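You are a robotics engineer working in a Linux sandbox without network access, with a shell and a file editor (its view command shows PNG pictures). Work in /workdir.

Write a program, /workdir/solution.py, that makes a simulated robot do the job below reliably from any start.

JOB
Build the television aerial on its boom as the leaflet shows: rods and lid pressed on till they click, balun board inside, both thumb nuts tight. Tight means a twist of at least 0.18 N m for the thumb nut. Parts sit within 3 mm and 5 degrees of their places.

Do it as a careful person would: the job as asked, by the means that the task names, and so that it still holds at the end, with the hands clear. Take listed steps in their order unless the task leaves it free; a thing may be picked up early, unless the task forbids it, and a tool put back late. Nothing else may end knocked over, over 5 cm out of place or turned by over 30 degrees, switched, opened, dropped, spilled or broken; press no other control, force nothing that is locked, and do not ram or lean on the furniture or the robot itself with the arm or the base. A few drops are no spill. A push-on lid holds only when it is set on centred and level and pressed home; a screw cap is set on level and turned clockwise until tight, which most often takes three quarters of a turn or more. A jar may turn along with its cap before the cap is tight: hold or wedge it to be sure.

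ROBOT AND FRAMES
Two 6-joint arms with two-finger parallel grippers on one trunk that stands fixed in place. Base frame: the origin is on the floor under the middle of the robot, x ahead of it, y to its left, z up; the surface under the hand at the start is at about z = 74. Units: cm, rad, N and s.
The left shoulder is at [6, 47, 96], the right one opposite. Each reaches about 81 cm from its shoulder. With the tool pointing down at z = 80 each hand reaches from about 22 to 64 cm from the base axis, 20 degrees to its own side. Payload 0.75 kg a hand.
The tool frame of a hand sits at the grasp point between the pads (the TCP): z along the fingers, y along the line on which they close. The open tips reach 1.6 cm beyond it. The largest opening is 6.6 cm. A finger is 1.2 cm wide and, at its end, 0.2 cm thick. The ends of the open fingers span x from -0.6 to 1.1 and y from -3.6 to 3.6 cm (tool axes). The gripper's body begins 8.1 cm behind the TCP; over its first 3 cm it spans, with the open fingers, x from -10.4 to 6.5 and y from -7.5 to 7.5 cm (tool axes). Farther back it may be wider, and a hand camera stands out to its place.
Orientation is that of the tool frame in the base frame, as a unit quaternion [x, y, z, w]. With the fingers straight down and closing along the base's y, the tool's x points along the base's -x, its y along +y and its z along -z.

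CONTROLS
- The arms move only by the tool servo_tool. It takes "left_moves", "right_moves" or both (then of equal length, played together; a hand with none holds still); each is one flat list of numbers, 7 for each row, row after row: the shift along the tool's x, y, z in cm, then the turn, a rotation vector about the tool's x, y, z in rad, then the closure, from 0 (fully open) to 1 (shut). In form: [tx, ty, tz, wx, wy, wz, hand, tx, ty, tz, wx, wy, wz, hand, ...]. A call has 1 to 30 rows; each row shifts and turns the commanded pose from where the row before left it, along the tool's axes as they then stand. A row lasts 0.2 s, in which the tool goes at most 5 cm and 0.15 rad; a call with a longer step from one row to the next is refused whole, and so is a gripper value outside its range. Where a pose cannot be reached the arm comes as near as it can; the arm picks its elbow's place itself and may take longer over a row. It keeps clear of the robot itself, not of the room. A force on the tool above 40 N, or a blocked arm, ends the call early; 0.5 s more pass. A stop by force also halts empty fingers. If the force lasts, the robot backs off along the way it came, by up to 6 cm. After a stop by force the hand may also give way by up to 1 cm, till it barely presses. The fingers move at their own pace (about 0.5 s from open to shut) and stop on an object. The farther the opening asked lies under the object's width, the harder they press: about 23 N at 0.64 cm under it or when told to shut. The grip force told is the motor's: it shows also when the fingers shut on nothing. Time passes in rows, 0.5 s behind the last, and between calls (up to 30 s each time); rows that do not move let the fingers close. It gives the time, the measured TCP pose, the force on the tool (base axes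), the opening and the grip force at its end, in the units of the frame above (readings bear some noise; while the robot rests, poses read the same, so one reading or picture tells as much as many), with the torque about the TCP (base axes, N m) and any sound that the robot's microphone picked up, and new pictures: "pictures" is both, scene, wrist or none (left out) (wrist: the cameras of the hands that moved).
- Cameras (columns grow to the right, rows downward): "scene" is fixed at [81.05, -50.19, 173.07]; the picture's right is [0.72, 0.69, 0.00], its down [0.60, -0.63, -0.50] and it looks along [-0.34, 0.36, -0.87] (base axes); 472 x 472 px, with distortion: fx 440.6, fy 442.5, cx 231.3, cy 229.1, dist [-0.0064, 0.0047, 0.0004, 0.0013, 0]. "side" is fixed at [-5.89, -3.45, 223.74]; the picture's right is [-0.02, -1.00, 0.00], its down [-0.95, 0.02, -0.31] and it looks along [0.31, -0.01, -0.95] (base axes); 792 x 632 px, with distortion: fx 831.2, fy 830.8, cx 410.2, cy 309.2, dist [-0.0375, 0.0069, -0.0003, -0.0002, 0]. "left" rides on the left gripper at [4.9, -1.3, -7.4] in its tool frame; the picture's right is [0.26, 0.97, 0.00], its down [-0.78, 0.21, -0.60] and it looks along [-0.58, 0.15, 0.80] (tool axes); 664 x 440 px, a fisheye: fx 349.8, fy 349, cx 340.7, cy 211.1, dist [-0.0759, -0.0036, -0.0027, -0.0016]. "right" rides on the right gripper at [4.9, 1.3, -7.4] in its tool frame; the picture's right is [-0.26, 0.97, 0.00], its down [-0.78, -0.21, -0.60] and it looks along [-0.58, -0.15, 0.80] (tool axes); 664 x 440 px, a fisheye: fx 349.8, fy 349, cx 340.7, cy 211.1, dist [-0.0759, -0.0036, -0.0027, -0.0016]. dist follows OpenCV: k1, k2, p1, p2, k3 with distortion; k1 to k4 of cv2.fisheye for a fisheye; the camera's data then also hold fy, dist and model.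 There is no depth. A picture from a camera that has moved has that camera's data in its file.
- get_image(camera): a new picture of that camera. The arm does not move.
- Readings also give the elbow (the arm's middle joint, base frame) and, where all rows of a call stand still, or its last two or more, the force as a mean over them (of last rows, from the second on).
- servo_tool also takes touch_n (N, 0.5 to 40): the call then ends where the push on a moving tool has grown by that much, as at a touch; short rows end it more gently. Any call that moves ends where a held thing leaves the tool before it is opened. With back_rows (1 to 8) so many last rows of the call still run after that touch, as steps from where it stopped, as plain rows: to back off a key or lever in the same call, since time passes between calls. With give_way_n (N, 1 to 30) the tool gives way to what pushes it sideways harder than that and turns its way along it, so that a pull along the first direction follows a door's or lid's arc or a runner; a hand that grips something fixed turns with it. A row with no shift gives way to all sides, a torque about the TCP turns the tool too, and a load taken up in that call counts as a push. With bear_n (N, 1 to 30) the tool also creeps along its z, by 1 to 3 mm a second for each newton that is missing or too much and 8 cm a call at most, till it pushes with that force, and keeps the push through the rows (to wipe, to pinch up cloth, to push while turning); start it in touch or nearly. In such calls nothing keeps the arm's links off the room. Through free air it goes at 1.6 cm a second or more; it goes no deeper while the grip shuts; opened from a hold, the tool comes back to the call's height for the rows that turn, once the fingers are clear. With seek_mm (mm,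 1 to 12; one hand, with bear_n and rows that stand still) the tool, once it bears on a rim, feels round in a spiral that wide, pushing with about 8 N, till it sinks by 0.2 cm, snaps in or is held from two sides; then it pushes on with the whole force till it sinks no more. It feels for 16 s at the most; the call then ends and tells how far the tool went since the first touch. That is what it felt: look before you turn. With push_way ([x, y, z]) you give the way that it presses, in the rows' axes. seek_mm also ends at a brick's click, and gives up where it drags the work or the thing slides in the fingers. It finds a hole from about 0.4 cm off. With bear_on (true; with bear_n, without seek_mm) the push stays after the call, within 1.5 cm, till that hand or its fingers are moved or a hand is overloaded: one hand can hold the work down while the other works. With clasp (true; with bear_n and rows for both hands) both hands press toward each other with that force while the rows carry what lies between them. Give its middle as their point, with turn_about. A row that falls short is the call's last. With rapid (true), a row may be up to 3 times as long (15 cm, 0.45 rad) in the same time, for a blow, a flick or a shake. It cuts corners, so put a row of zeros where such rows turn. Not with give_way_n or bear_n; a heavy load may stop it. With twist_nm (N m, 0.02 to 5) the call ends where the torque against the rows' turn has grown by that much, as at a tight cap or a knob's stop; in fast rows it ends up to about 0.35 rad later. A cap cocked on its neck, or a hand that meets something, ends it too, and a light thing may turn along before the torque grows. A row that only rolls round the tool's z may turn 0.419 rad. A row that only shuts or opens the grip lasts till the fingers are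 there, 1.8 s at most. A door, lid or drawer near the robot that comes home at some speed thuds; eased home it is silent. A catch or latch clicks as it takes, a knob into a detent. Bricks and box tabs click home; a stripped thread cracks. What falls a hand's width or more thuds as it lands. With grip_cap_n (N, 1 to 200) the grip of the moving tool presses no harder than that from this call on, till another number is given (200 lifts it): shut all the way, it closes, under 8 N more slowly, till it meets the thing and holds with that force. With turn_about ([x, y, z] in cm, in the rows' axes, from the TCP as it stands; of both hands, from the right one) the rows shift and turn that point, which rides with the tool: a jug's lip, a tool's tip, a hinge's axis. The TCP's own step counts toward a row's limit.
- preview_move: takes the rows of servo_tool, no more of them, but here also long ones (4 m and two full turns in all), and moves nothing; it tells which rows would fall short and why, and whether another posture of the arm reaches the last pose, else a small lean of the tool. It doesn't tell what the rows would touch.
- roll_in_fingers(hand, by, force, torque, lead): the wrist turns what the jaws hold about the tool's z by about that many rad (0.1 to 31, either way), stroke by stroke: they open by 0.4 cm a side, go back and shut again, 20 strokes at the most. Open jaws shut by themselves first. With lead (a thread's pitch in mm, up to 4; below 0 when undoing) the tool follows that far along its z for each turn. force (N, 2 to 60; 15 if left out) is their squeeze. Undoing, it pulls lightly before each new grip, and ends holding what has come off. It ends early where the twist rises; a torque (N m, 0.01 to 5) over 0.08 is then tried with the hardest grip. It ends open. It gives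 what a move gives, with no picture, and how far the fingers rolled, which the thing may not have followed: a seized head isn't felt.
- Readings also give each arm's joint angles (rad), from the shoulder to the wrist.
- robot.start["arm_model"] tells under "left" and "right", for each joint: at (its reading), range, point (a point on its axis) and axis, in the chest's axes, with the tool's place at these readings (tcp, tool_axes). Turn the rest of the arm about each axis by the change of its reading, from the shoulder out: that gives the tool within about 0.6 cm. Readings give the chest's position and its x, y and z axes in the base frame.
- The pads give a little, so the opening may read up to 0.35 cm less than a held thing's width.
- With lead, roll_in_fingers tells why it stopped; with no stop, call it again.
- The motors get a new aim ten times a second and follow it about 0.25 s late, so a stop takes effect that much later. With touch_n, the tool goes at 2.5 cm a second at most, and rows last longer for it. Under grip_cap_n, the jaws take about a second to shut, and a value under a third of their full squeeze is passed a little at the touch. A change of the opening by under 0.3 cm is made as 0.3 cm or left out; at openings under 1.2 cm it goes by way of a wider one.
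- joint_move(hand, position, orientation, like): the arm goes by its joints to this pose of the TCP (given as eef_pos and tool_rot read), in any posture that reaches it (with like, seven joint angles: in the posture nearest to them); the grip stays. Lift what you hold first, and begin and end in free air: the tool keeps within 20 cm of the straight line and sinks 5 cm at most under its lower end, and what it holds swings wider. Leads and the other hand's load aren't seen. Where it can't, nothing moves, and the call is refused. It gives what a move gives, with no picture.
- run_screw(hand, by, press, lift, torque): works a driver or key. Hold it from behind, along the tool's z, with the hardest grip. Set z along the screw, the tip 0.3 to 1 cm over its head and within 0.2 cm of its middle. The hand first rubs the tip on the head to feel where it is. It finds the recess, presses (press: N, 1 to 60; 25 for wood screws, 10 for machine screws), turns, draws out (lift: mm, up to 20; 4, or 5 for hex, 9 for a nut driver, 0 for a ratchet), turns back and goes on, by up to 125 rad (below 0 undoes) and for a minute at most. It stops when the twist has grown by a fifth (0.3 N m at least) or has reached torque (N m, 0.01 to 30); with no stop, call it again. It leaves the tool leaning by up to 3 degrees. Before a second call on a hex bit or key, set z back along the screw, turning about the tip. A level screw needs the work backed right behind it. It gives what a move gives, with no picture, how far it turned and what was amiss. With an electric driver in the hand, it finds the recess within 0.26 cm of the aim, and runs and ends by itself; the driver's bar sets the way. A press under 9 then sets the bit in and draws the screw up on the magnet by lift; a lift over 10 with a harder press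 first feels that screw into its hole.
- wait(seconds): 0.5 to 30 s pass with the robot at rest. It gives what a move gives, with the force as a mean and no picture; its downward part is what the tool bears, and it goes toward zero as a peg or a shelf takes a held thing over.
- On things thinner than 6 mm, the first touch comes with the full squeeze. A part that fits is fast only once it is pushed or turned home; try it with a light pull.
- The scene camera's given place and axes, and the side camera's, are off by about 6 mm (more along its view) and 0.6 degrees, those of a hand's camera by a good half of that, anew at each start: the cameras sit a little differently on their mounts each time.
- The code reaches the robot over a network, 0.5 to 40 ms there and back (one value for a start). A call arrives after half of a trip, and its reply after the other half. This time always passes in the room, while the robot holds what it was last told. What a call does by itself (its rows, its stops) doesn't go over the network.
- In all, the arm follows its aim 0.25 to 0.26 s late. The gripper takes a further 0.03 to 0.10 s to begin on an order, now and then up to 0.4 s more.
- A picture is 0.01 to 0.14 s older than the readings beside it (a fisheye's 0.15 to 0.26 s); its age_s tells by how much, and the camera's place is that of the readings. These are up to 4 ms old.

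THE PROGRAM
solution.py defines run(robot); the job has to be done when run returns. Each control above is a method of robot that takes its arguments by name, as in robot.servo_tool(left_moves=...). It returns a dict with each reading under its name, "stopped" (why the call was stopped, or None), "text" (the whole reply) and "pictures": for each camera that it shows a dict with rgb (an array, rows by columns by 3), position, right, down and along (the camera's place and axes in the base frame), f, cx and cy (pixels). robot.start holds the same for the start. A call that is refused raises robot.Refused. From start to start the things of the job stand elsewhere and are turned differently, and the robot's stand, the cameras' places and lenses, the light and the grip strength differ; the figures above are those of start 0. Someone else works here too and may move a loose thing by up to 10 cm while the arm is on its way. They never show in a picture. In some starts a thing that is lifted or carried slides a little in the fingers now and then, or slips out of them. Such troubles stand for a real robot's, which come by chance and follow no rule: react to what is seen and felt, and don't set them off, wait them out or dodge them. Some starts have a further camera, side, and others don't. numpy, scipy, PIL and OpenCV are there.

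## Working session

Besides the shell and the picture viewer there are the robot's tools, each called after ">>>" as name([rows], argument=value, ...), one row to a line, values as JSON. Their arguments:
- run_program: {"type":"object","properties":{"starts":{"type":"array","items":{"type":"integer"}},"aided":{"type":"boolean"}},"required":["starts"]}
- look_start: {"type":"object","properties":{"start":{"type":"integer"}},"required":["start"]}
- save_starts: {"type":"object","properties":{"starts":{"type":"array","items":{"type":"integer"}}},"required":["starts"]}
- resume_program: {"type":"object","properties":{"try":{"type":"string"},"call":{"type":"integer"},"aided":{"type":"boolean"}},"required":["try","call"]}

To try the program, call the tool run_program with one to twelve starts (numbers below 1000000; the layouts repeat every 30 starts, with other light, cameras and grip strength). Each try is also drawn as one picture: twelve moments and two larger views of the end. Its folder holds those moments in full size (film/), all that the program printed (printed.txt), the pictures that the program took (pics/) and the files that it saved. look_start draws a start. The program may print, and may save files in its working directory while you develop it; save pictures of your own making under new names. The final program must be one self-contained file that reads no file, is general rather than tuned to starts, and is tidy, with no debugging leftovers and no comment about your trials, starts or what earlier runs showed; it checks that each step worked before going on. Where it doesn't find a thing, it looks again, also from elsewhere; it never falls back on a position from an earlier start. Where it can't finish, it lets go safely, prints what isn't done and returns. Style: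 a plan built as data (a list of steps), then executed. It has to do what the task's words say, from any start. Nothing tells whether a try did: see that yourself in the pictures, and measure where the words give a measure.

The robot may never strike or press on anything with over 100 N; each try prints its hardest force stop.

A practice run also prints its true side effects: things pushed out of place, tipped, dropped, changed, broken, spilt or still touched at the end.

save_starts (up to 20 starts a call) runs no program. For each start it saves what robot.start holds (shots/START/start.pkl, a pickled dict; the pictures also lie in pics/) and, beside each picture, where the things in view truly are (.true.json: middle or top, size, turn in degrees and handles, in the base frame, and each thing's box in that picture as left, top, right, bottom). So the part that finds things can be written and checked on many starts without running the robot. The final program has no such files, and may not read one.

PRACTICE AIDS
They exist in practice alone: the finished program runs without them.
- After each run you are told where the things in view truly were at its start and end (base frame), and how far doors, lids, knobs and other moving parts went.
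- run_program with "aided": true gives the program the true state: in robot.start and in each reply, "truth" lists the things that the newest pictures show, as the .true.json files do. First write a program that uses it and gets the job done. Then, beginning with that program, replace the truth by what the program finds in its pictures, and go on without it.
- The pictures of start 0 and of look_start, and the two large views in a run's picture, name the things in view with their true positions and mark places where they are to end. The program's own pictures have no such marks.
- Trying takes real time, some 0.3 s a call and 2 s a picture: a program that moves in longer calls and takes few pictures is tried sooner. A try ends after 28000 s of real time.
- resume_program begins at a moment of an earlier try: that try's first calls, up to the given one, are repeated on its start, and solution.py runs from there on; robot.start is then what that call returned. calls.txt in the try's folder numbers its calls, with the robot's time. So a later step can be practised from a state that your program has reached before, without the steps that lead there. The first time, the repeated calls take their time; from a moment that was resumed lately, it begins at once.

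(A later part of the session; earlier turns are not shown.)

```bash
cd /workdir && cat src/f_arm.py src/i_bench.py
```

```text
# ---------------------------------------------------------------------- arms

UPPER_ARM, FOREARM, HAND_LENGTH = np.array([6.0, 0, 30]), 30.0, 19.97
JOINT_LOW = np.array([-2.0, -1.5, 0.5, -2.9, 0.25, -2.95])
JOINT_HIGH = np.array([2.0, 1.2, 2.9, 2.9, 2.12, 2.95])

# An arm's errors: its stand (shift, turn), its joints' zeros, their give under load, its camera's seat,
# and a rest at the tool that only holds near the present posture.
STAND, ZEROS, GIVE, SEAT, DRIFT = (slice(6 * k, 6 * k + 6) for k in range(5))
ERROR_SPREAD = np.r_[1.5, 1.5, 0.7, np.r_[0.5, 0.5, 1.0, 1.5, 1.5, 1.5, 4, 4, 4, 0, 0.1, 0.2, 0.6, 0.6, 0] * DEG,
                     0.2, 0.2, 0.4, np.full(3, 0.25 * DEG), np.full(3, 0.09), np.full(3, 0.18 * DEG)]
# A joint rests off its command by its sag (rad for each N m) and by friction against the way that it came (rad).
SAG, FRICTION = 1e-3 * np.array([0, 3.0, 3.2, 10, 12, 0]), 1e-3 * np.array([4.2, 11, 6.5, 1.5, 1.5, 3])
COMPLIANCE = 1e-3 * np.array([3.5, 3.8, 3.5, 11, 11.5, 0])
LEVERS = np.array([50.0, 50, 35, 20, 20, 10])
FULL_SPEED = 4.4


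def postures_between(a, b, step):
    """From after a up to b, so that the hand goes about so many cm from one to the next."""
    return np.linspace(a, b, int(norm((b - a) * LEVERS) / step) + 2)[1:]


class Kinematics:
    """An arm's joints and poses, as it reads them and as they truly are."""

    def __init__(self, start, side):
        self.side, self.sign = side, -1 if side == 'left' else 1
        self.shoulder = np.add(start['chest position'], start['arm_model'][side]['point'][1])
        self.mount = inv(self.read_pose(start)) @ camera_pose(start['pictures'][side])
        self.error, self.doubt = np.zeros(len(ERROR_SPREAD)), np.diag(ERROR_SPREAD ** 2)

    def read_pose(self, reply):
        return pose(reply[self.side + '_eef_pos'], Rotation.from_quat(reply[self.side + '_tool_rot']).as_matrix())

    def links(self, q):
        """The frames after each joint; the last one lies at the grasp point."""
        q = np.moveaxis(q, -1, 0)
        moves = [(self.shoulder, self.sign * Z), (0 * Z, Y), (UPPER_ARM, Y), (FOREARM * Z, self.sign * Z),
                 (0 * Z, Y), (HAND_LENGTH * Z, self.sign * Z)]
        return list(itertools.accumulate((shifted(turn(axis, a), p) for (p, axis), a in zip(moves, q)), np.matmul))

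    def forward(self, q):
        return self.links(q)[-1]

    def inverse(self, T):
        """The joints for a pose, elbow up; NaN where it lies out of reach."""
        wrist = T[..., :3, 3] - HAND_LENGTH * T[..., :3, 2] - self.shoulder
        heading, out, up = np.arctan2(wrist[..., 1], wrist[..., 0]), norm(wrist[..., :2]), wrist[..., 2]
        length, crook, far = norm(UPPER_ARM), np.arctan2(UPPER_ARM[0], UPPER_ARM[2]), norm(wrist)
        cosine = (length ** 2 + far ** 2 - FOREARM ** 2) / (2 * length * far)
        upper = np.arctan2(out, up) - np.arccos(np.minimum(cosine, 1))
        fore = np.arctan2(out - length * np.sin(upper), up - length * np.cos(upper))
        M = (turn(Y, -fore) @ turn(Z, -heading) @ T)[..., :3, :3]
        q = np.stack([self.sign * heading, upper - crook, fore - upper + crook,
                      self.sign * np.arctan2(M[..., 1, 2], M[..., 0, 2]), np.arccos(np.clip(M[..., 2, 2], -1, 1)),
                      self.sign * np.arctan2(M[..., 2, 1], -M[..., 2, 0])], axis=-1)
        return np.where(cosine[..., None] > 1, np.nan, q)

    @staticmethod
    def loads(q):
        """Roughly, the torque of the arm's own weight on each joint (N m)."""
        _, upper, elbow, roll, pitch, _ = np.moveaxis(q, -1, 0)
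        out, up = np.sin(upper + elbow), np.cos(upper + elbow)
        at_elbow = 3.4 * out + 0.66 * (out * np.cos(pitch) + up * np.sin(pitch) * np.cos(roll))
        at_roll = -0.66 * out * np.sin(pitch) * np.sin(roll)
        at_pitch = 0.66 * (up * np.sin(pitch) + out * np.cos(pitch) * np.cos(roll))
        return np.stack([0 * out, at_elbow + 6.2 * np.sin(upper + 0.2), at_elbow, at_roll, at_pitch, 0 * out], axis=-1)

    def stand(self, error):
        return pose(self.shoulder) @ exp6(error[..., STAND]) @ pose(-self.shoulder)

    def tool_at(self, q, error=None):
        """Where the tool truly is when the joints read q."""
        e = self.error if error is None else error
        return self.stand(e) @ self.forward(q + e[..., ZEROS] + e[..., GIVE] * self.loads(q)) @ exp6(e[..., DRIFT])

    def camera_at(self, q, error=None):
        e = self.error if error is None else error
        return self.tool_at(q, e) @ self.mount @ exp6(e[..., SEAT])

    def joints_for(self, T):
        """The readings at which the tool truly is at T; NaN where that is beyond a joint's range."""
        true = self.inverse(inv(self.stand(self.error)) @ T @ inv(exp6(self.error[DRIFT])))
        q = true - self.error[ZEROS]
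        q = q - self.error[GIVE] * self.loads(q)
        fits = ((q > JOINT_LOW) & (q < JOINT_HIGH)).all(-1, keepdims=True)
        return np.where(fits, q, np.nan)

    def camera_slope(self, q):
        """How the camera's pose changes with each of the errors."""
        nudged = self.camera_at(q, self.error + 1e-4 * np.eye(len(self.error)))
        return log6(inv(self.camera_at(q)) @ nudged).T / 1e-4

    def learn(self, slope, expected, seen, left):
        """Kalman step: a pose with this slope and expected covariance was seen off by so much, with what is left."""
        gain = self.doubt @ slope.T @ np.linalg.inv(expected)
        self.error = self.error + gain @ seen
        self.doubt = self.doubt - gain @ (expected - left) @ gain.T

    def forget(self, travel):
        """Lets the local rest fade as the arm moves on."""
        keep = np.ones(len(self.error))
        keep[DRIFT] = np.exp(-0.1 - travel / 25)
        self.error = self.error * keep
        self.doubt = self.doubt * np.outer(keep, keep) + np.diag((1 - keep ** 2) * ERROR_SPREAD ** 2)

    @property
    def seat(self):
        """The camera's pose in the tool's frame."""
        return self.mount @ exp6(self.error[SEAT])


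class Arm(Kinematics):
    """Moves an arm whose joints trail their command by friction."""

    def __init__(self, robot, side):
        super().__init__(robot.start, side)
        self.robot, self.closure, self.bias, self.in_step = robot, 0.0, np.zeros((2, 6)), False
        self.take(robot.start)
        self.command = self.q.copy()

    def take(self, reply):
        def own(name):
            return np.array(reply[f'{self.side}_{name}'])

        self.q = 0.6 * np.delete(own('joint angles'), 2) + 0.4 * self.inverse(self.read_pose(reply))
        self.reply, self.width, self.force, self.torque = reply, own('width'), own('ft_force'), own('wrist_torque')
        return reply

    @property
    def tool(self):
        return self.tool_at(self.q)

    def trail(self, q, way):
        """How far the joints rest from their command after moving this way."""
        return SAG * self.loads(q) - way * FRICTION + np.where(way > 0, *self.bias) * np.abs(way)

    def lose_step(self):
        """Notes that the robot has moved the command on its own."""
        self.command, self.in_step = self.q - self.trail(self.q, np.zeros(6)), False

    def regain_step(self):
        """Sets the command to a known pose; the hand must be in free air."""
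        if not self.in_step:
            command = self.q - self.trail(self.q, np.zeros(6))
            T = self.forward(command)
            self.take(self.robot.joint_move(hand=self.side, position=T[:3, 3].tolist(),
                                            orientation=Rotation.from_matrix(T[:3, :3]).as_quat().tolist(),
                                            like=np.insert(self.q, 2, 0).tolist()))
            self.command, self.in_step = command, True

    def servo(self, steps, **options):
        rows = np.column_stack([steps, np.full(len(steps), self.closure)])
        return self.take(self.robot.servo_tool(**{self.side + '_moves': rows.ravel().tolist()}, **options))

    def stand_still(self, rows=1, **options):
        return self.servo(np.zeros((rows, 6)), **options)

    def set_opening(self, width, **options):
        self.closure = float(np.clip(1 - width / OPENING, 0, 1))
        return self.stand_still(**options)

    def play(self, commands, **options):
        """Sends the command through these postures, in steps no longer than a row may be."""
        knots = np.vstack([self.command, commands])
        far, turned = gap(self.forward(knots[:-1]), self.forward(knots[1:]))
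        parts = np.maximum(np.ceil(np.maximum(far / 4.85, turned / 0.143)), 1).astype(int)
        poses = self.forward(np.vstack([knots[:1]] + [np.linspace(a, b, n + 1)[1:] for a, b, n in zip(knots, knots[1:], parts)]))
        steps = log6(inv(poses[:-1]) @ poses[1:])
        for first in range(0, len(steps), 30):
            reply = self.servo(steps[first:first + 30], **options)
            if reply['stopped'] or 'out of reach' in reply['text']:
                self.lose_step()
                return False
        self.command = knots[-1]
        return True

    def follow(self, postures, speed=FULL_SPEED, **options):
        """Goes through the postures, easing in and out, with the command ahead of each joint by its friction.

        The speed, in cm a row, is a number or a function of the postures."""
        knots = np.vstack([self.q, postures])
        fine = np.vstack([knots[:1]] + [postures_between(a, b, 2.5) for a, b in zip(knots, knots[1:])])
        far, turned = gap(self.forward(fine[:-1]), self.forward(fine[1:]))
        if callable(speed):
            gone = np.cumsum(far + 10 * turned)
            speed = (speed(fine[1:]) + 0.5 * np.abs(gone - gone[:, None])).min(1)
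        along = np.r_[0, np.cumsum(np.maximum(far / speed, turned / np.minimum(speed / 15, 0.13)) + 1e-9)]
        rows = np.arange(int(np.ceil(along[-1] + (2 if along[-1] > 1 else 0))))
        pace = np.minimum(np.minimum((rows + 1) / 2, (rows[::-1] + 0.5) / 2), 1)
        path = np.column_stack([np.interp(np.cumsum(pace) / pace.sum() * along[-1], along, joint) for joint in fine.T])
        driven, way, commands = np.ptp(knots, axis=0) * LEVERS > 0.03, np.zeros(6), []
        for a, b in zip(np.vstack([self.q, path]), path):
            way = np.where(driven & (np.abs(b - a) > 1e-6), np.sign(b - a), way)
            commands.append(np.where(way, b - self.trail(b, way), self.command))
        travel = norm(np.ptp(knots, axis=0) * LEVERS)
        self.forget(travel)
        self.bias, self.way = self.bias * np.exp(-travel / 60), way
        return self.play(commands, **options)

    def line(self, T, speed=1.2, **options):
        """Takes the tool straight to T."""
        steps = max(1, int(gap(self.tool, T)[0] / 1.5))
        postures = self.joints_for(blend(self.tool, T, np.arange(1, steps + 1) / steps))
        return not np.isnan(postures).any() and self.follow(postures, speed, **options)

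    def press(self, T, force, point, rows=2):
        """Leans on the work with this force, straight down at a point of the tool, which is at T."""
        goal = self.joints_for(T)
        heights = carry(self.forward(goal + 1e-4 * np.eye(7, 6)), point)[:, 2]
        levers = (heights[:6] - heights[6]) / 1e-4 / 100
        sinking = self.joints_for(raised(T, -0.1)) - goal
        way = np.sign(sinking) * (np.abs(sinking) * LEVERS > 0.03)
        command = goal - self.trail(goal, way) - COMPLIANCE * levers * force
        return not np.isnan(command).any() and self.play(np.vstack([np.linspace(self.command, command, rows + 1)[1:], command, command]))

    def settle(self, T, within=0.12, tries=3):
        """Nudges the joints till the tool rests at T, and learns their friction from it."""
        for _ in range(tries):
            goal, (far, turned) = self.joints_for(T), gap(self.tool, T)
            if np.isnan(goal).any() or far < within and turned < 0.2 * within:
                break
            off = np.abs(goal - self.q) * LEVERS
            if not self.follow([np.where(off < max(0.4 * within, 0.25 * off.max()), self.q, goal)]):
                return False
            surprise = np.clip(self.q - self.command - self.trail(self.q, self.way), -0.006, 0.006)
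            self.bias += np.array([1, 1, 1, 0.4, 0.4, 0.6]) * 0.8 * surprise * [self.way > 0, self.way < 0]
        return gap(self.tool, T)[0] < 4 * within


# ------------------------------------------------------- what is on the bench

DOWN = turn(Y, np.pi)
# Views for the first survey: the spot looked at (toward the arm's own side, away from the robot), heading, distance.
SURVEY = [(12, -7, 0, 36), (36, -7, 60, 34), (36, 8, 150, 34), (12, 8, -60, 34), (22, 0, -120, 30), (4, 0, 100, 30)]


class Setback(Exception):
    """A step did not work out, and may be tried anew."""


class Part:
    def __init__(self, kind, T):
        self.kind, self.T = kind, T
        self.fitted = self.doubted = self.seen_close = self.vetted = False


@functools.cache
def looking_attitudes():
    leans = [0 * X] + [rot(toward * DEG * Z) @ X * lean * DEG for lean in (15, 30, 45) for toward in range(0, 360, 30)]
    return np.concatenate([pose(R=rot(lean)) @ turn(Z, np.arange(0, 360, 30) * DEG) @ DOWN for lean in leans])


class Bench:
    """Keeps track of the board, the boom and the parts, and of the arms' errors, by pictures."""

    def __init__(self, board):
        self.board, self.parts, self.sky = board, [], Space(raised(board, 12.5), [])

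    def things(self, *but):
        return [(BOOM, self.board)] + [(p.kind.shape, p.T) for p in self.parts if p not in but]

    def space(self, *but, more=()):
        return Space(self.board, self.things(*but) + list(more))

    def loose(self, kind=None):
        return [p for p in self.parts if kind in (None, p.kind) and not p.fitted]

    def vantage(self, arm, target, heading, distance):
        """A tool pose, high above everything, from which the hand's camera looks down on the target."""
        eye, attitudes = arm.mount[:3, 3], looking_attitudes()
        gaze = unit(5.4 * Z - eye)
        wanted = rot(-arm.sign * heading * DEG * Z) @ ((target - arm.shoulder) * [1, 1, 0])
        cost = angle(attitudes[:, :3, :3] @ gaze, -Z) + 0.7 * angle(-attitudes[:, :3, 0] * [1, 1, 0], wanted)
        tools = shifted(attitudes, target - carry(attitudes, eye + distance * gaze))[cost.argsort()]
        return next((T for T in tools[np.isfinite(strain(arm, tools))] if self.sky.clearance(hand_solid(OPENING), T) > 1.4), None)

    @staticmethod
    def picture(arm):
        view = View(arm.stand_still(pictures='wrist')['pictures'][arm.side])
        view.q, view.opening = arm.q, arm.width
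        return view

    @staticmethod
    def mask_fingers(arm, view):
        view.clear &= ~view.silhouette(finger_blades(view.opening) + finger_roots(view.opening), inv(arm.seat), 4)

    def register(self, arm, view, others=(), seed=0):
        """Finds the camera's true pose from the board and the boom, and learns the arm's errors from it."""
        slope = arm.camera_slope(view.q)
        expected = slope @ arm.doubt @ slope.T
        camera, board = Belief(arm.camera_at(view.q), expected), Belief(self.board)
        blur = view.focal[0] * np.sqrt(np.trace(expected[3:, 3:]) + np.trace(expected[:3, :3]) / 30 ** 2)
        boom = Sight(view, camera, BOOM, board)
        if blur > 10:
            search([Sight(view, camera, BORDER, board), boom], camera, most=400, worth=300, seed=seed)
        hidden = [Sight(view, camera, shape, Belief(T)) for shape, T in others]
        support, edges = fit([Sight(view, camera, BOARD, board), boom], (12, 8, 5, 3), hidden)
        arm.learn(slope, expected, log6(inv(camera.prior) @ camera.T), camera.covariance)
        view.camera = camera.T
        return (2 * support - 1) @ edges

    def calibrate(self, arm, views):
        """Finds the camera's seat from the open fingers, then the errors that best explain all the views."""
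        camera, tool = Belief(arm.mount, arm.doubt[SEAT, SEAT]), Belief(np.eye(4))
        blades, roots = Shape(finger_blades(OPENING)), Shape(finger_roots(OPENING))
        fit([Sight(v, camera, blades, tool) for v in views], (30, 18, 10, 5, 3), [Sight(v, camera, roots, tool) for v in views])
        arm.error[SEAT], arm.doubt[SEAT, SEAT] = log6(inv(arm.mount) @ camera.T), camera.covariance + spread(0.02, 0.05)
        for view in views:
            self.mask_fingers(arm, view)
        before, outcomes = (arm.error, arm.doubt), []

        def go_through(order, seed):
            score = 0
            for view in order:
                arm.forget(100)
                score += self.register(arm, view, seed=seed)
            return score

        for seed in range(2 * len(views)):
            arm.error, arm.doubt = before
            order = views[seed // 2:] + views[:seed // 2]
            outcomes.append((go_through(order[::-1] if seed % 2 else order, seed), arm.error, arm.doubt))
        _, arm.error, doubt = max(outcomes, key=lambda outcome: outcome[0])
        arm.doubt = doubt + 0.01 * before[1]
        score = go_through(views, 0)
        for view in views:
            view.discount(self.board)
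        return score

    def look(self, arm, view=None, held=None):
        """Places a picture of this hand's camera, and notes which parts are no longer where they lay."""
        view = view or self.picture(arm)
        self.mask_fingers(arm, view)
        self.register(arm, view, self.things()[1:])
        view.discount(self.board)
        sights = covers(view, self.things())
        for part, sight in zip(self.parts, sights[1:]):
            if not part.fitted and part is not held and norm(view.camera[:3, 3] - part.T[:3, 3]) < 35:
                suits, share = colour_fit(sight, sights)
                part.doubted |= share > 0.6 and suits.mean() < 0.22
        return view

    def sightings(self, views, spots):
        """In how many of the views each spot (board's frame) shows well."""
        count = np.zeros(len(spots))
        for view in views:
            p = carry(inv(view.camera) @ self.board, spots)
            count += (view.clear & ~view.covered(self.things()))[view.index(view.pixels(p))] * ramp(norm(p), 50, 35)
        return count

    def take_stock(self, views, missing, patch=WORK_AREA):
        """Adds those of the missing parts (kind: number) that the views show; gives the places of unsure finds."""
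        scan, hints = Scan(views, self.board, patch), []
        for kind, number in missing.items():
            sure, unsure = scan.parts(kind, number, self.things())
            self.parts += [Part(kind, find.T) for find in sure]
            hints += [find.T[:3, 3] for find in unsure[:number - len(sure)]]
        return hints

    def place_exactly(self, part, view):
        """Corrects a lying part's pose from a close view; False where the part is not there."""
        known, at = self.things(part), carry(inv(self.board), part.T[:3, 3])[:2]
        best = refine(part.kind, part.T, [view], self.board, known)
        if merit(best) < 1.5 or not part.seen_close:
            group = next(Scan([view], self.board, at + [[-2], [2]]).candidates(part.kind, known, 1, 5), [])
            rivals = [refine(part.kind, T, [view], self.board, known) for T in group]
            rivals.append(refine(part.kind, part.T, [view], self.board, known, level=False))
            best = max([best] + [rival for rival in rivals if merit(rival) > merit(best) + 0.06], key=merit)
        part.T, part.doubted = (best.T, False) if convincing(best) else (part.T, True)
        part.seen_close = not part.doubted
        return part.seen_close

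    @staticmethod
    def find_hold(arm, view, kind, hold):
        """The pose in the tool's frame of a part that was held at hold and may have slid; None where it is not seen."""
        camera, A = Belief(arm.seat), adjoint(inv(hold) @ pose(FINGERTIP - 0.4 * Z))
        fingers = [Sight(view, camera, Solid(finger_blades(view.opening) + finger_roots(view.opening)), Belief(np.eye(4)))]

        def attempt(slack, reaches, seed=None):
            body = Belief(hold, A @ spread([0.1 * slack, 0.04, 0.08 * slack], [0.8, 1.5 * slack, 0.8]) @ A.T)
            sight = Sight(view, camera, kind.shape, body)
            if seed is not None:
                search([sight], body, worth=300, seed=seed)
            (support,), (edges,) = fit([sight], reaches, fingers, faith=0.1)
            suits = colour_fit(sight, fingers)[0]
            return Find(body.T, support, edges, suits.sum() / (len(suits) + 1))

        best = attempt(1, (5, 4, 3))
        if merit(best) < 1.65:
            rivals = [attempt(3, (10, 6, 4, 3))] + [attempt(slack, (8, 5, 4, 3), slack) for slack in (3, 5, 8)]
            best = max([best] + [rival for rival in rivals if merit(rival) > merit(best) + 0.1], key=merit)
        return best if convincing(best) else None
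```

```bash
cd /workdir && cat src/j_work.py src/k_run.py
```

```text
# ------------------------------------------------------------------- the work

Step = namedtuple('Step', 'what kind seats fasten')


class Builder:
    """Carries out the steps of a plan: looks, plans the carries, does the first one, and looks again."""

    def __init__(self, robot, plan):
        self.robot, self.plan = robot, plan
        self.arms = [Arm(robot, side) for side in ('left', 'right')]
        self.wanted = {kind: sum(len(step.seats) for step in plan if step.kind is kind) for kind in KINDS}
        self.bench, self.active, self.held, self.hold, self.shunned = None, None, None, None, []

    # Moving

    def park_pose(self, arm):
        return shifted(DOWN, [30, -arm.sign * 47, 105])

    def travel(self, arm, T, opening=None, space=None, first=()):
        """Takes the tool to T by a free route, which may begin with given postures; the other arm keeps away."""
        if self.active not in (None, arm):
            self.park()
        self.active = arm
        space, end = space or self.bench.space(self.held), arm.joints_for(T)
        load = self.held and (self.held.kind.shape, self.hold)
        width = round(float(arm.width if opening is None else max(opening, 0)), 1)
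        if np.isnan(end).any():
            raise Setback('out of reach')
        route = space.route(arm, first[-1] if len(first) else arm.q, end, width, load)
        if route is None:
            raise Setback('no free way')
        if not len(first):
            arm.regain_step()
        if opening is not None:
            arm.closure = 1 - opening / OPENING
        if not arm.follow(list(first) + route, functools.partial(space.speeds, arm, width, load)):
            raise Setback('stopped on the way')

    def park(self):
        if self.active:
            self.travel(self.active, self.park_pose(self.active))
            self.active = None

    # Finding the parts

    def survey(self):
        """Finds the board, learns each arm's errors from pictures of it, and finds the parts in the same pictures."""
        board, _ = find_board(View(self.robot.start['pictures']['scene']))
        self.bench, views = Bench(board), []
        for arm in self.arms[::-1]:
            self.travel(arm, self.park_pose(arm), OPENING, self.bench.sky)
            self.active = None
        for arm in self.arms:
            own = []
            for aside, ahead, heading, distance in SURVEY:
                T = self.bench.vantage(arm, carry(board, [arm.sign * aside, ahead, 0]), heading, distance)
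                if T is not None:
                    self.travel(arm, T, OPENING, self.bench.sky)
                    own.append(self.bench.picture(arm))
            self.bench.calibrate(arm, own)
            views += own
            self.travel(arm, self.park_pose(arm), OPENING, self.bench.sky)
            self.active = None
        self.seek_missing(views, self.bench.take_stock(views, self.missing()))

    def missing(self):
        short = {kind: n - sum(p.kind is kind for p in self.bench.parts) for kind, n in self.wanted.items()}
        return {kind: n for kind, n in short.items() if n > 0}

    def seek_missing(self, views, hints, most=16):
        """Looks for parts that are unaccounted for: at the hinted places first, then wherever least has been seen."""
        bench = self.bench
        spots = np.array([(x, y, 0) for x in np.arange(-50, 51, 2) for y in np.arange(-21, 20, 2)], float)
        nearness = np.exp(-(norm(spots[:, None] - spots) / 8) ** 2)
        worth = 0.3 ** bench.sightings(views, spots)
        for _ in range(most):
            if not self.missing():
                return
            for hint in hints:
                worth += 10 * np.exp(-(norm(carry(bench.board, spots) - hint) / 7) ** 2)
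            spot = spots[(nearness @ worth).argmax()]
            target, fresh = carry(bench.board, spot), []
            arm = min(self.arms, key=lambda a: norm(a.shoulder - target))
            for heading in (-20, 100):
                T = bench.vantage(arm, target, heading, 29)
                if T is not None:
                    self.travel(arm, T, OPENING, bench.sky if bench.sky.clearance(hand_solid(OPENING), arm.tool) > 1 else None)
                    fresh.append(bench.look(arm))
            worth *= 0.3 ** bench.sightings(fresh, spots) * np.where(norm(spots - spot) < 6, 0.3, 1)
            hints = []
            if fresh:
                bench.take_stock(fresh, self.missing(), np.clip(spot[:2] + [[-20], [20]], *WORK_AREA))

    def clear_doubts(self):
        doubted = [p for p in self.bench.parts if p.doubted]
        self.bench.parts = [p for p in self.bench.parts if not p.doubted]
        self.seek_missing([], [p.T[:3, 3] for p in doubted])

    # Taking and setting down

    def pick(self, part, hop):
        arm, grasp, bench = hop.arm, hop.grasp, self.bench
        space, around, planned = bench.space(), bench.space(part), swung(part.T, grasp) @ grasp.T
        back = planned @ pose(-4.5 * Z)
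        if not space.free(arm, arm.joints_for(back[None]), 0.6, grasp.opening):
            back = back @ pose(2 * Z)
        self.shunned.append((arm, planned))
        self.travel(arm, back, grasp.opening)
        if not bench.place_exactly(part, bench.look(arm)):
            self.shunned.pop()
            raise Setback(f'the {part.kind.name} is not where it lay')
        T = swung(part.T, grasp) @ grasp.T
        far, turned = gap(planned, T)
        if far > 1.5 or turned > 12 * DEG or not around.free(arm, arm.joints_for(T[None]), 0.05, grasp.opening):
            raise Setback(f'the {part.kind.name} lies differently')
        short = T @ pose(-2.0 * Z)
        if arm.line(short, 2) and arm.settle(short, 0.15, 2) and arm.line(T) and arm.settle(T):
            if grasp.skew:
                arm.set_opening(0, grip_cap_n=6)
            arm.set_opening(0, grip_cap_n=200)
            if abs(arm.width - grasp.width + 0.1) < 0.35:
                self.held, self.hold = part, inv(grasp.T @ exp6(log6(inv(T) @ arm.tool) * [1, 0, 1, 0, 1, 0]))
                self.shunned.pop()
                return
        self.let_go(arm, grasp.opening)
        raise Setback(f'missed the {part.kind.name}')

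    def carry_over(self, arm, target, offset):
        """Lifts the held part and brings it near the target; looks at how it is held and where the hand truly is."""
        part, space = self.held, self.bench.space(self.held)
        way = space.way_out(arm, arm.tool, round(float(arm.width), 1), (part.kind.shape, self.hold))
        lift = arm.joints_for(shifted(arm.tool, np.outer([1, 2], Z if way is None else way)))
        self.travel(arm, shifted(target @ inv(self.hold), offset), first=lift[~np.isnan(lift[:, 0])] if arm.in_step else ())
        self.check_hold(arm)

    def check_hold(self, arm):
        part, view = self.held, self.bench.picture(arm)
        find = self.bench.find_hold(arm, view, part.kind, self.hold) if arm.width > 0.2 else None
        if find is None:
            raise Setback(f'lost sight of the {part.kind.name} in the hand')
        self.hold, part.T = find.T, arm.tool @ find.T
        self.bench.look(arm, view, part)

    def let_go(self, arm, opening):
        """Opens the fingers and draws them back."""
        arm.set_opening(opening)
        self.held = None
        arm.line(arm.tool @ pose(-2.5 * Z), 1.5)

    def aim(self, arm, target, opening):
        """The tool's pose that puts the held part, as it is held now, at the target."""
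        T = target @ inv(self.hold)
        if not self.bench.space(self.held).free(arm, arm.joints_for(T[None]), 0, opening):
            raise Setback(f'the {self.held.kind.name} has slid too far in the fingers')
        return T

    def set_down(self, part, hop):
        arm, space = hop.arm, self.bench.space(part)
        way = space.way_out(arm, hop.target @ hop.grasp.T, hop.grasp.width, (part.kind.shape, self.hold))
        offset = 2 * (Z if way is None else way)
        self.carry_over(arm, hop.target, offset)
        T = self.aim(arm, hop.target, hop.grasp.opening)
        if gap(arm.tool, shifted(T, offset))[1] > 4 * DEG:
            arm.line(shifted(T, offset))
        if not (arm.line(raised(T, 0.05)) and arm.settle(T, 0.15, 2)):
            raise Setback(f'could not set the {part.kind.name} down')
        part.T = shifted(hop.target, ((arm.tool @ self.hold)[:3, 3] - hop.target[:3, 3]) * [1, 1, 0])
        part.vetted = False
        self.let_go(arm, hop.grasp.opening)

    def move(self, part, hop):
        self.pick(part, hop)
        self.set_down(part, hop)

    def empty_hand(self):
        """After a setback: sets down what the hand holds, or notes that it has lost it."""
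        arm, part, bench = self.active, self.held, self.bench
        try:
            self.check_hold(arm)
        except Setback:
            return self.lay_down_blindly(arm, part)
        width = round(float(arm.width) + 0.1, 1)
        source = End(part.T, None, (arm, Grasp(inv(self.hold), width, min(width + 1.2, OPENING), 0, None)))
        space = bench.space(part)
        goals = [End(T, space) for step in self.plan if step.kind is part.kind for T in self.open_seats(step)]
        chain = (plan_hops(self.arms, part.kind, [source], goals, space)
                 or plan_harder(self.arms, part.kind, [source], [], space))
        if not chain:
            return self.lay_down_blindly(arm, part)
        self.set_down(part, chain.hops[0])

    def lay_down_blindly(self, arm, part):
        """Lets go, low over an open place, of a part whose lie in the fingers is unknown; it will be looked for."""
        part.doubted, space = True, self.bench.space(part)
        if arm.width > 0.2:
            places, costs = space.open_places(DIPOLE, [arm], arm.tool[None, :3, 3], 6)
            tools = shifted(DOWN, places[:, :3, 3] * [1, 1, 0] + (BOARD_TOP + part.kind.shape.radius + 5) * Z)
            self.travel(arm, tools[(costs + strain(arm, tools)).argmin()])
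            arm.line(raised(arm.tool, BOARD_TOP + 2.2 - arm.tool[2, 3]), 0.5, touch_n=4)
        part.T = arm.tool @ self.hold
        self.let_go(arm, OPENING if arm.width > 3 else 4.5)

    # Fitting

    def height(self, arm, seat):
        return (arm.tool @ self.hold)[2, 3] - seat[2, 3]

    def pass_gate(self, arm, T, seat, gate):
        """Lines the held part up just above where it may catch, and lets it down past there, feeling round if it does."""
        above, below = raised(T, gate + 0.3), raised(T, gate - 0.55)
        if not (arm.line(above) and arm.settle(above, 0.06, 5)):
            return False
        print('above', mm(log6(inv(seat) @ arm.tool @ self.hold)))
        arm.line(below, 0.4)
        print('below', mm(log6(inv(seat) @ arm.tool @ self.hold)), arm.force)
        for radius in (0.1, 0.2):
            if self.height(arm, seat) > gate - 0.3:
                circle = carry(turn(Z, np.arange(9) * np.pi / 4), radius * X)
                arm.follow(arm.joints_for(shifted(below, np.vstack([circle, 0 * X]))), 0.8 * radius)
                print('felt', mm(log6(inv(seat) @ arm.tool @ self.hold)), arm.force)
        return self.height(arm, seat) < gate - 0.3

    def lower(self, arm, seat, gates):
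        """Lets the held part down past these heights over its seat; where it catches, looks again and tries anew."""
        for attempt in range(3):
            if attempt:
                self.check_hold(arm)
            T = self.aim(arm, seat, round(float(arm.width) + 0.6, 1))
            if all(self.pass_gate(arm, T, seat, gate) for gate in gates):
                return T
            self.back_off(arm, seat)
        raise Setback(f'the {self.held.kind.name} does not go on')

    def back_off(self, arm, seat):
        arm.line(raised(arm.tool, self.held.kind.gates[0] + 1 - self.height(arm, seat)), 0.8)

    def lean_on(self, arm, T, seat, force):
        arm.press(raised(T, self.height(arm, seat) - 0.1), force, self.hold[:3, 3])
        print('press', force, mm(log6(inv(seat) @ arm.tool @ self.hold)), arm.reply[arm.side + '_mean force'])

    def press_on(self, arm, seat):
        """Presses the part on till it clicks."""
        T = self.lower(arm, seat, self.held.kind.gates)
        arm.line(raised(T, 0.15), 0.5)
        for force in (6, 14, 20, 27, 34):
            self.lean_on(arm, T, seat, force)
            if arm.reply.get('heard'):
                return arm.press(arm.tool, 0, self.hold[:3, 3])
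        self.back_off(arm, seat)
        raise Setback(f'the {self.held.kind.name} does not click')

    def rest_on(self, arm, seat):
        """Lets the part down till its seat bears it."""
        T = self.lower(arm, seat, self.held.kind.gates)
        arm.line(raised(T, 0.05), 0.5)
        self.lean_on(arm, T, seat, 2)
        if self.height(arm, seat) > 0.3:
            self.back_off(arm, seat)
            raise Setback(f'the {self.held.kind.name} does not go home')

    def screw_on(self, arm, seat):
        T = seat @ inv(self.hold)
        arm.line(raised(T, 1.7)); arm.settle(raised(T, 1.7), 0.06, 5)
        off = lambda: mm(log6(inv(seat) @ arm.tool @ self.hold))
        print('above', off())
        for h in (1.2, 0.8):
            arm.line(raised(T, h), 0.4); print('at', h, off(), arm.force)
        self.lean_on(arm, T, seat, 3)
        self.bench.picture(arm)
        for k in range(3):
            arm.take(self.robot.roll_in_fingers(hand=arm.side, by=6.3, force=15, torque=0.3, lead=1))
            print('rolled', off(), arm.force, arm.torque, arm.width, arm.q, [l for l in arm.reply['text'].split('\n') if not l.startswith(('left_', 'right_', 'chest'))])
            arm.closure = 1 - arm.width / OPENING
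            self.bench.picture(arm)
        arm.lose_step()

    def fit_on(self, part, hop, fasten):
        arm, seat = hop.arm, hop.target
        self.pick(part, hop)
        self.carry_over(arm, seat, (part.kind.gates[0] + 1) * Z)
        fasten(self, arm, seat)
        part.T, part.fitted = seat, True
        self.let_go(arm, min(hop.grasp.width + 0.8, OPENING))
        find = refine(part.kind, seat, [self.bench.look(arm)], self.bench.board, self.bench.things(part), level=False)
        print('FITTED', mm(log6(inv(seat) @ find.T)), find[1:])

    # Steps

    def seats(self, step):
        return [self.bench.board @ pose(seat) for seat in step.seats]

    def open_seats(self, step):
        return [T for T in self.seats(step)
                if not any(p.fitted and p.kind is step.kind and gap(p.T, T)[0] < 1 for p in self.bench.parts)]

    def early_hop(self, part):
        """A carry that the part needs now, because the aerial would stand in the way by the time of its turn; or None."""
        bench, kind = self.bench, part.kind
        last = max(k for k, step in enumerate(self.plan) if step.kind is kind)
        built = [(step.kind.shape, T) for step in self.plan[:last] for T in self.seats(step)]
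        seats = self.open_seats(self.plan[last])
        goals = [End(T, Space(bench.board, [(BOOM, bench.board)] + built)) for T in seats]
        built += [(kind.shape, T) for T in self.seats(self.plan[last]) if len(seats) > 1]
        gone = [p for p in bench.loose() if p.kind not in [step.kind for step in self.plan[last + 1:]]]
        then = bench.space(part, *gone, more=built)
        late = plan_hops(self.arms, kind, [End(part.T, then)], goals, then)
        if late and late.cost < 11.5 * len(late.hops) + 3:
            return None
        early = plan_harder(self.arms, kind, [End(part.T, bench.space(part))], goals, bench.space(part, more=built), self.shunned)
        return early.hops[0] if early and len(early.hops) > 1 and (not late or early.cost < late.cost - 3) else None

    def look_ahead(self):
        """Moves the loose parts that would get out of reach to where they can be had later."""
        def distance(part):
            return abs(carry(inv(self.bench.board), part.T[:3, 3])[1])

        for part in sorted(self.bench.loose(), key=distance, reverse=True):
            if not part.vetted:
                hop = self.early_hop(part)
                if hop:
                    self.move(part, hop)
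                part.vetted = True

    def best_chain(self, step, *ignored):
        bench, loose = self.bench, self.bench.loose(step.kind)
        space = bench.space(*ignored)
        return loose and (plan_hops if ignored else plan_harder)(
            self.arms, step.kind, [End(p.T, bench.space(p, *ignored)) for p in loose],
            [End(T, space) for T in self.open_seats(step)], space, self.shunned)

    def make_room(self, step):
        """Moves aside a part that keeps the hands from the step's parts or seats."""
        bench = self.bench
        spots = np.array([T[:3, 3] for T in [p.T for p in bench.loose(step.kind)] + self.open_seats(step)])
        others = [p for p in bench.loose() if p.kind is not step.kind]
        for part in sorted(others, key=lambda p: norm(carry(p.T, p.kind.shape.cloud)[:, None] - spots).min())[:4]:
            if self.best_chain(step, part):
                aside = plan_harder(self.arms, part.kind, [End(part.T, bench.space(part))], [], bench.space(), self.shunned)
                if aside:
                    return self.move(part, aside.hops[0])
        raise Setback(f'no way to bring a {step.kind.name} to its place')

    def advance(self, step):
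        """Does the first carry of the best chain that brings one more of the step's parts to its seat."""
        chain = self.best_chain(step)
        if not chain:
            return self.make_room(step)
        part, hop = self.bench.loose(step.kind)[chain.first], chain.hops[0]
        if len(chain.hops) > 1:
            self.move(part, hop)
            part.vetted = True
        else:
            self.fit_on(part, hop, step.fasten)

    def complete(self, step):
        setbacks = 0
        while self.open_seats(step) and setbacks < 6:
            try:
                if self.held:
                    self.empty_hand()
                self.clear_doubts()
                self.look_ahead()
                self.advance(step)
            except Setback as setback:
                print(f'{step.what}: {setback}')
                setbacks += 1
        return not self.open_seats(step)


PLAN = [
    Step('press on the four short rods', SHORT_ROD, [(x, 0, 7.3) for x in HOLES[:4]], Builder.press_on),
    Step('press on the four long rods', LONG_ROD, [(x, 0, 7.3) for x in HOLES[4:]], Builder.press_on),
    Step('set the dipole on its stud', DIPOLE, [(12.5, 0, 7.4)], Builder.rest_on),
    Step("tighten the dipole's thumb nut", NUT, [(STUDS[0], 0, 9.16)], Builder.screw_on),
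    Step('lay the balun board in', BALUN, [(12.5, 0, 9.1)], Builder.rest_on),
    Step('press on the lid', LID, [(12.5, 0, 9.47)], Builder.press_on),
    Step('set the reflector on its stud', REFLECTOR, [(21.4, 0, 3.4)], Builder.rest_on),
    Step("tighten the reflector's thumb nut", NUT, [(STUDS[1], 0, 9.3)], Builder.screw_on),
]


def run(robot):
    builder = Builder(robot, PLAN)
    builder.survey()
    for number, step in enumerate(PLAN):
        if not builder.complete(step):
            print('Not done:', '; '.join(left.what for left in PLAN[number:]))
            break
    builder.park()
```

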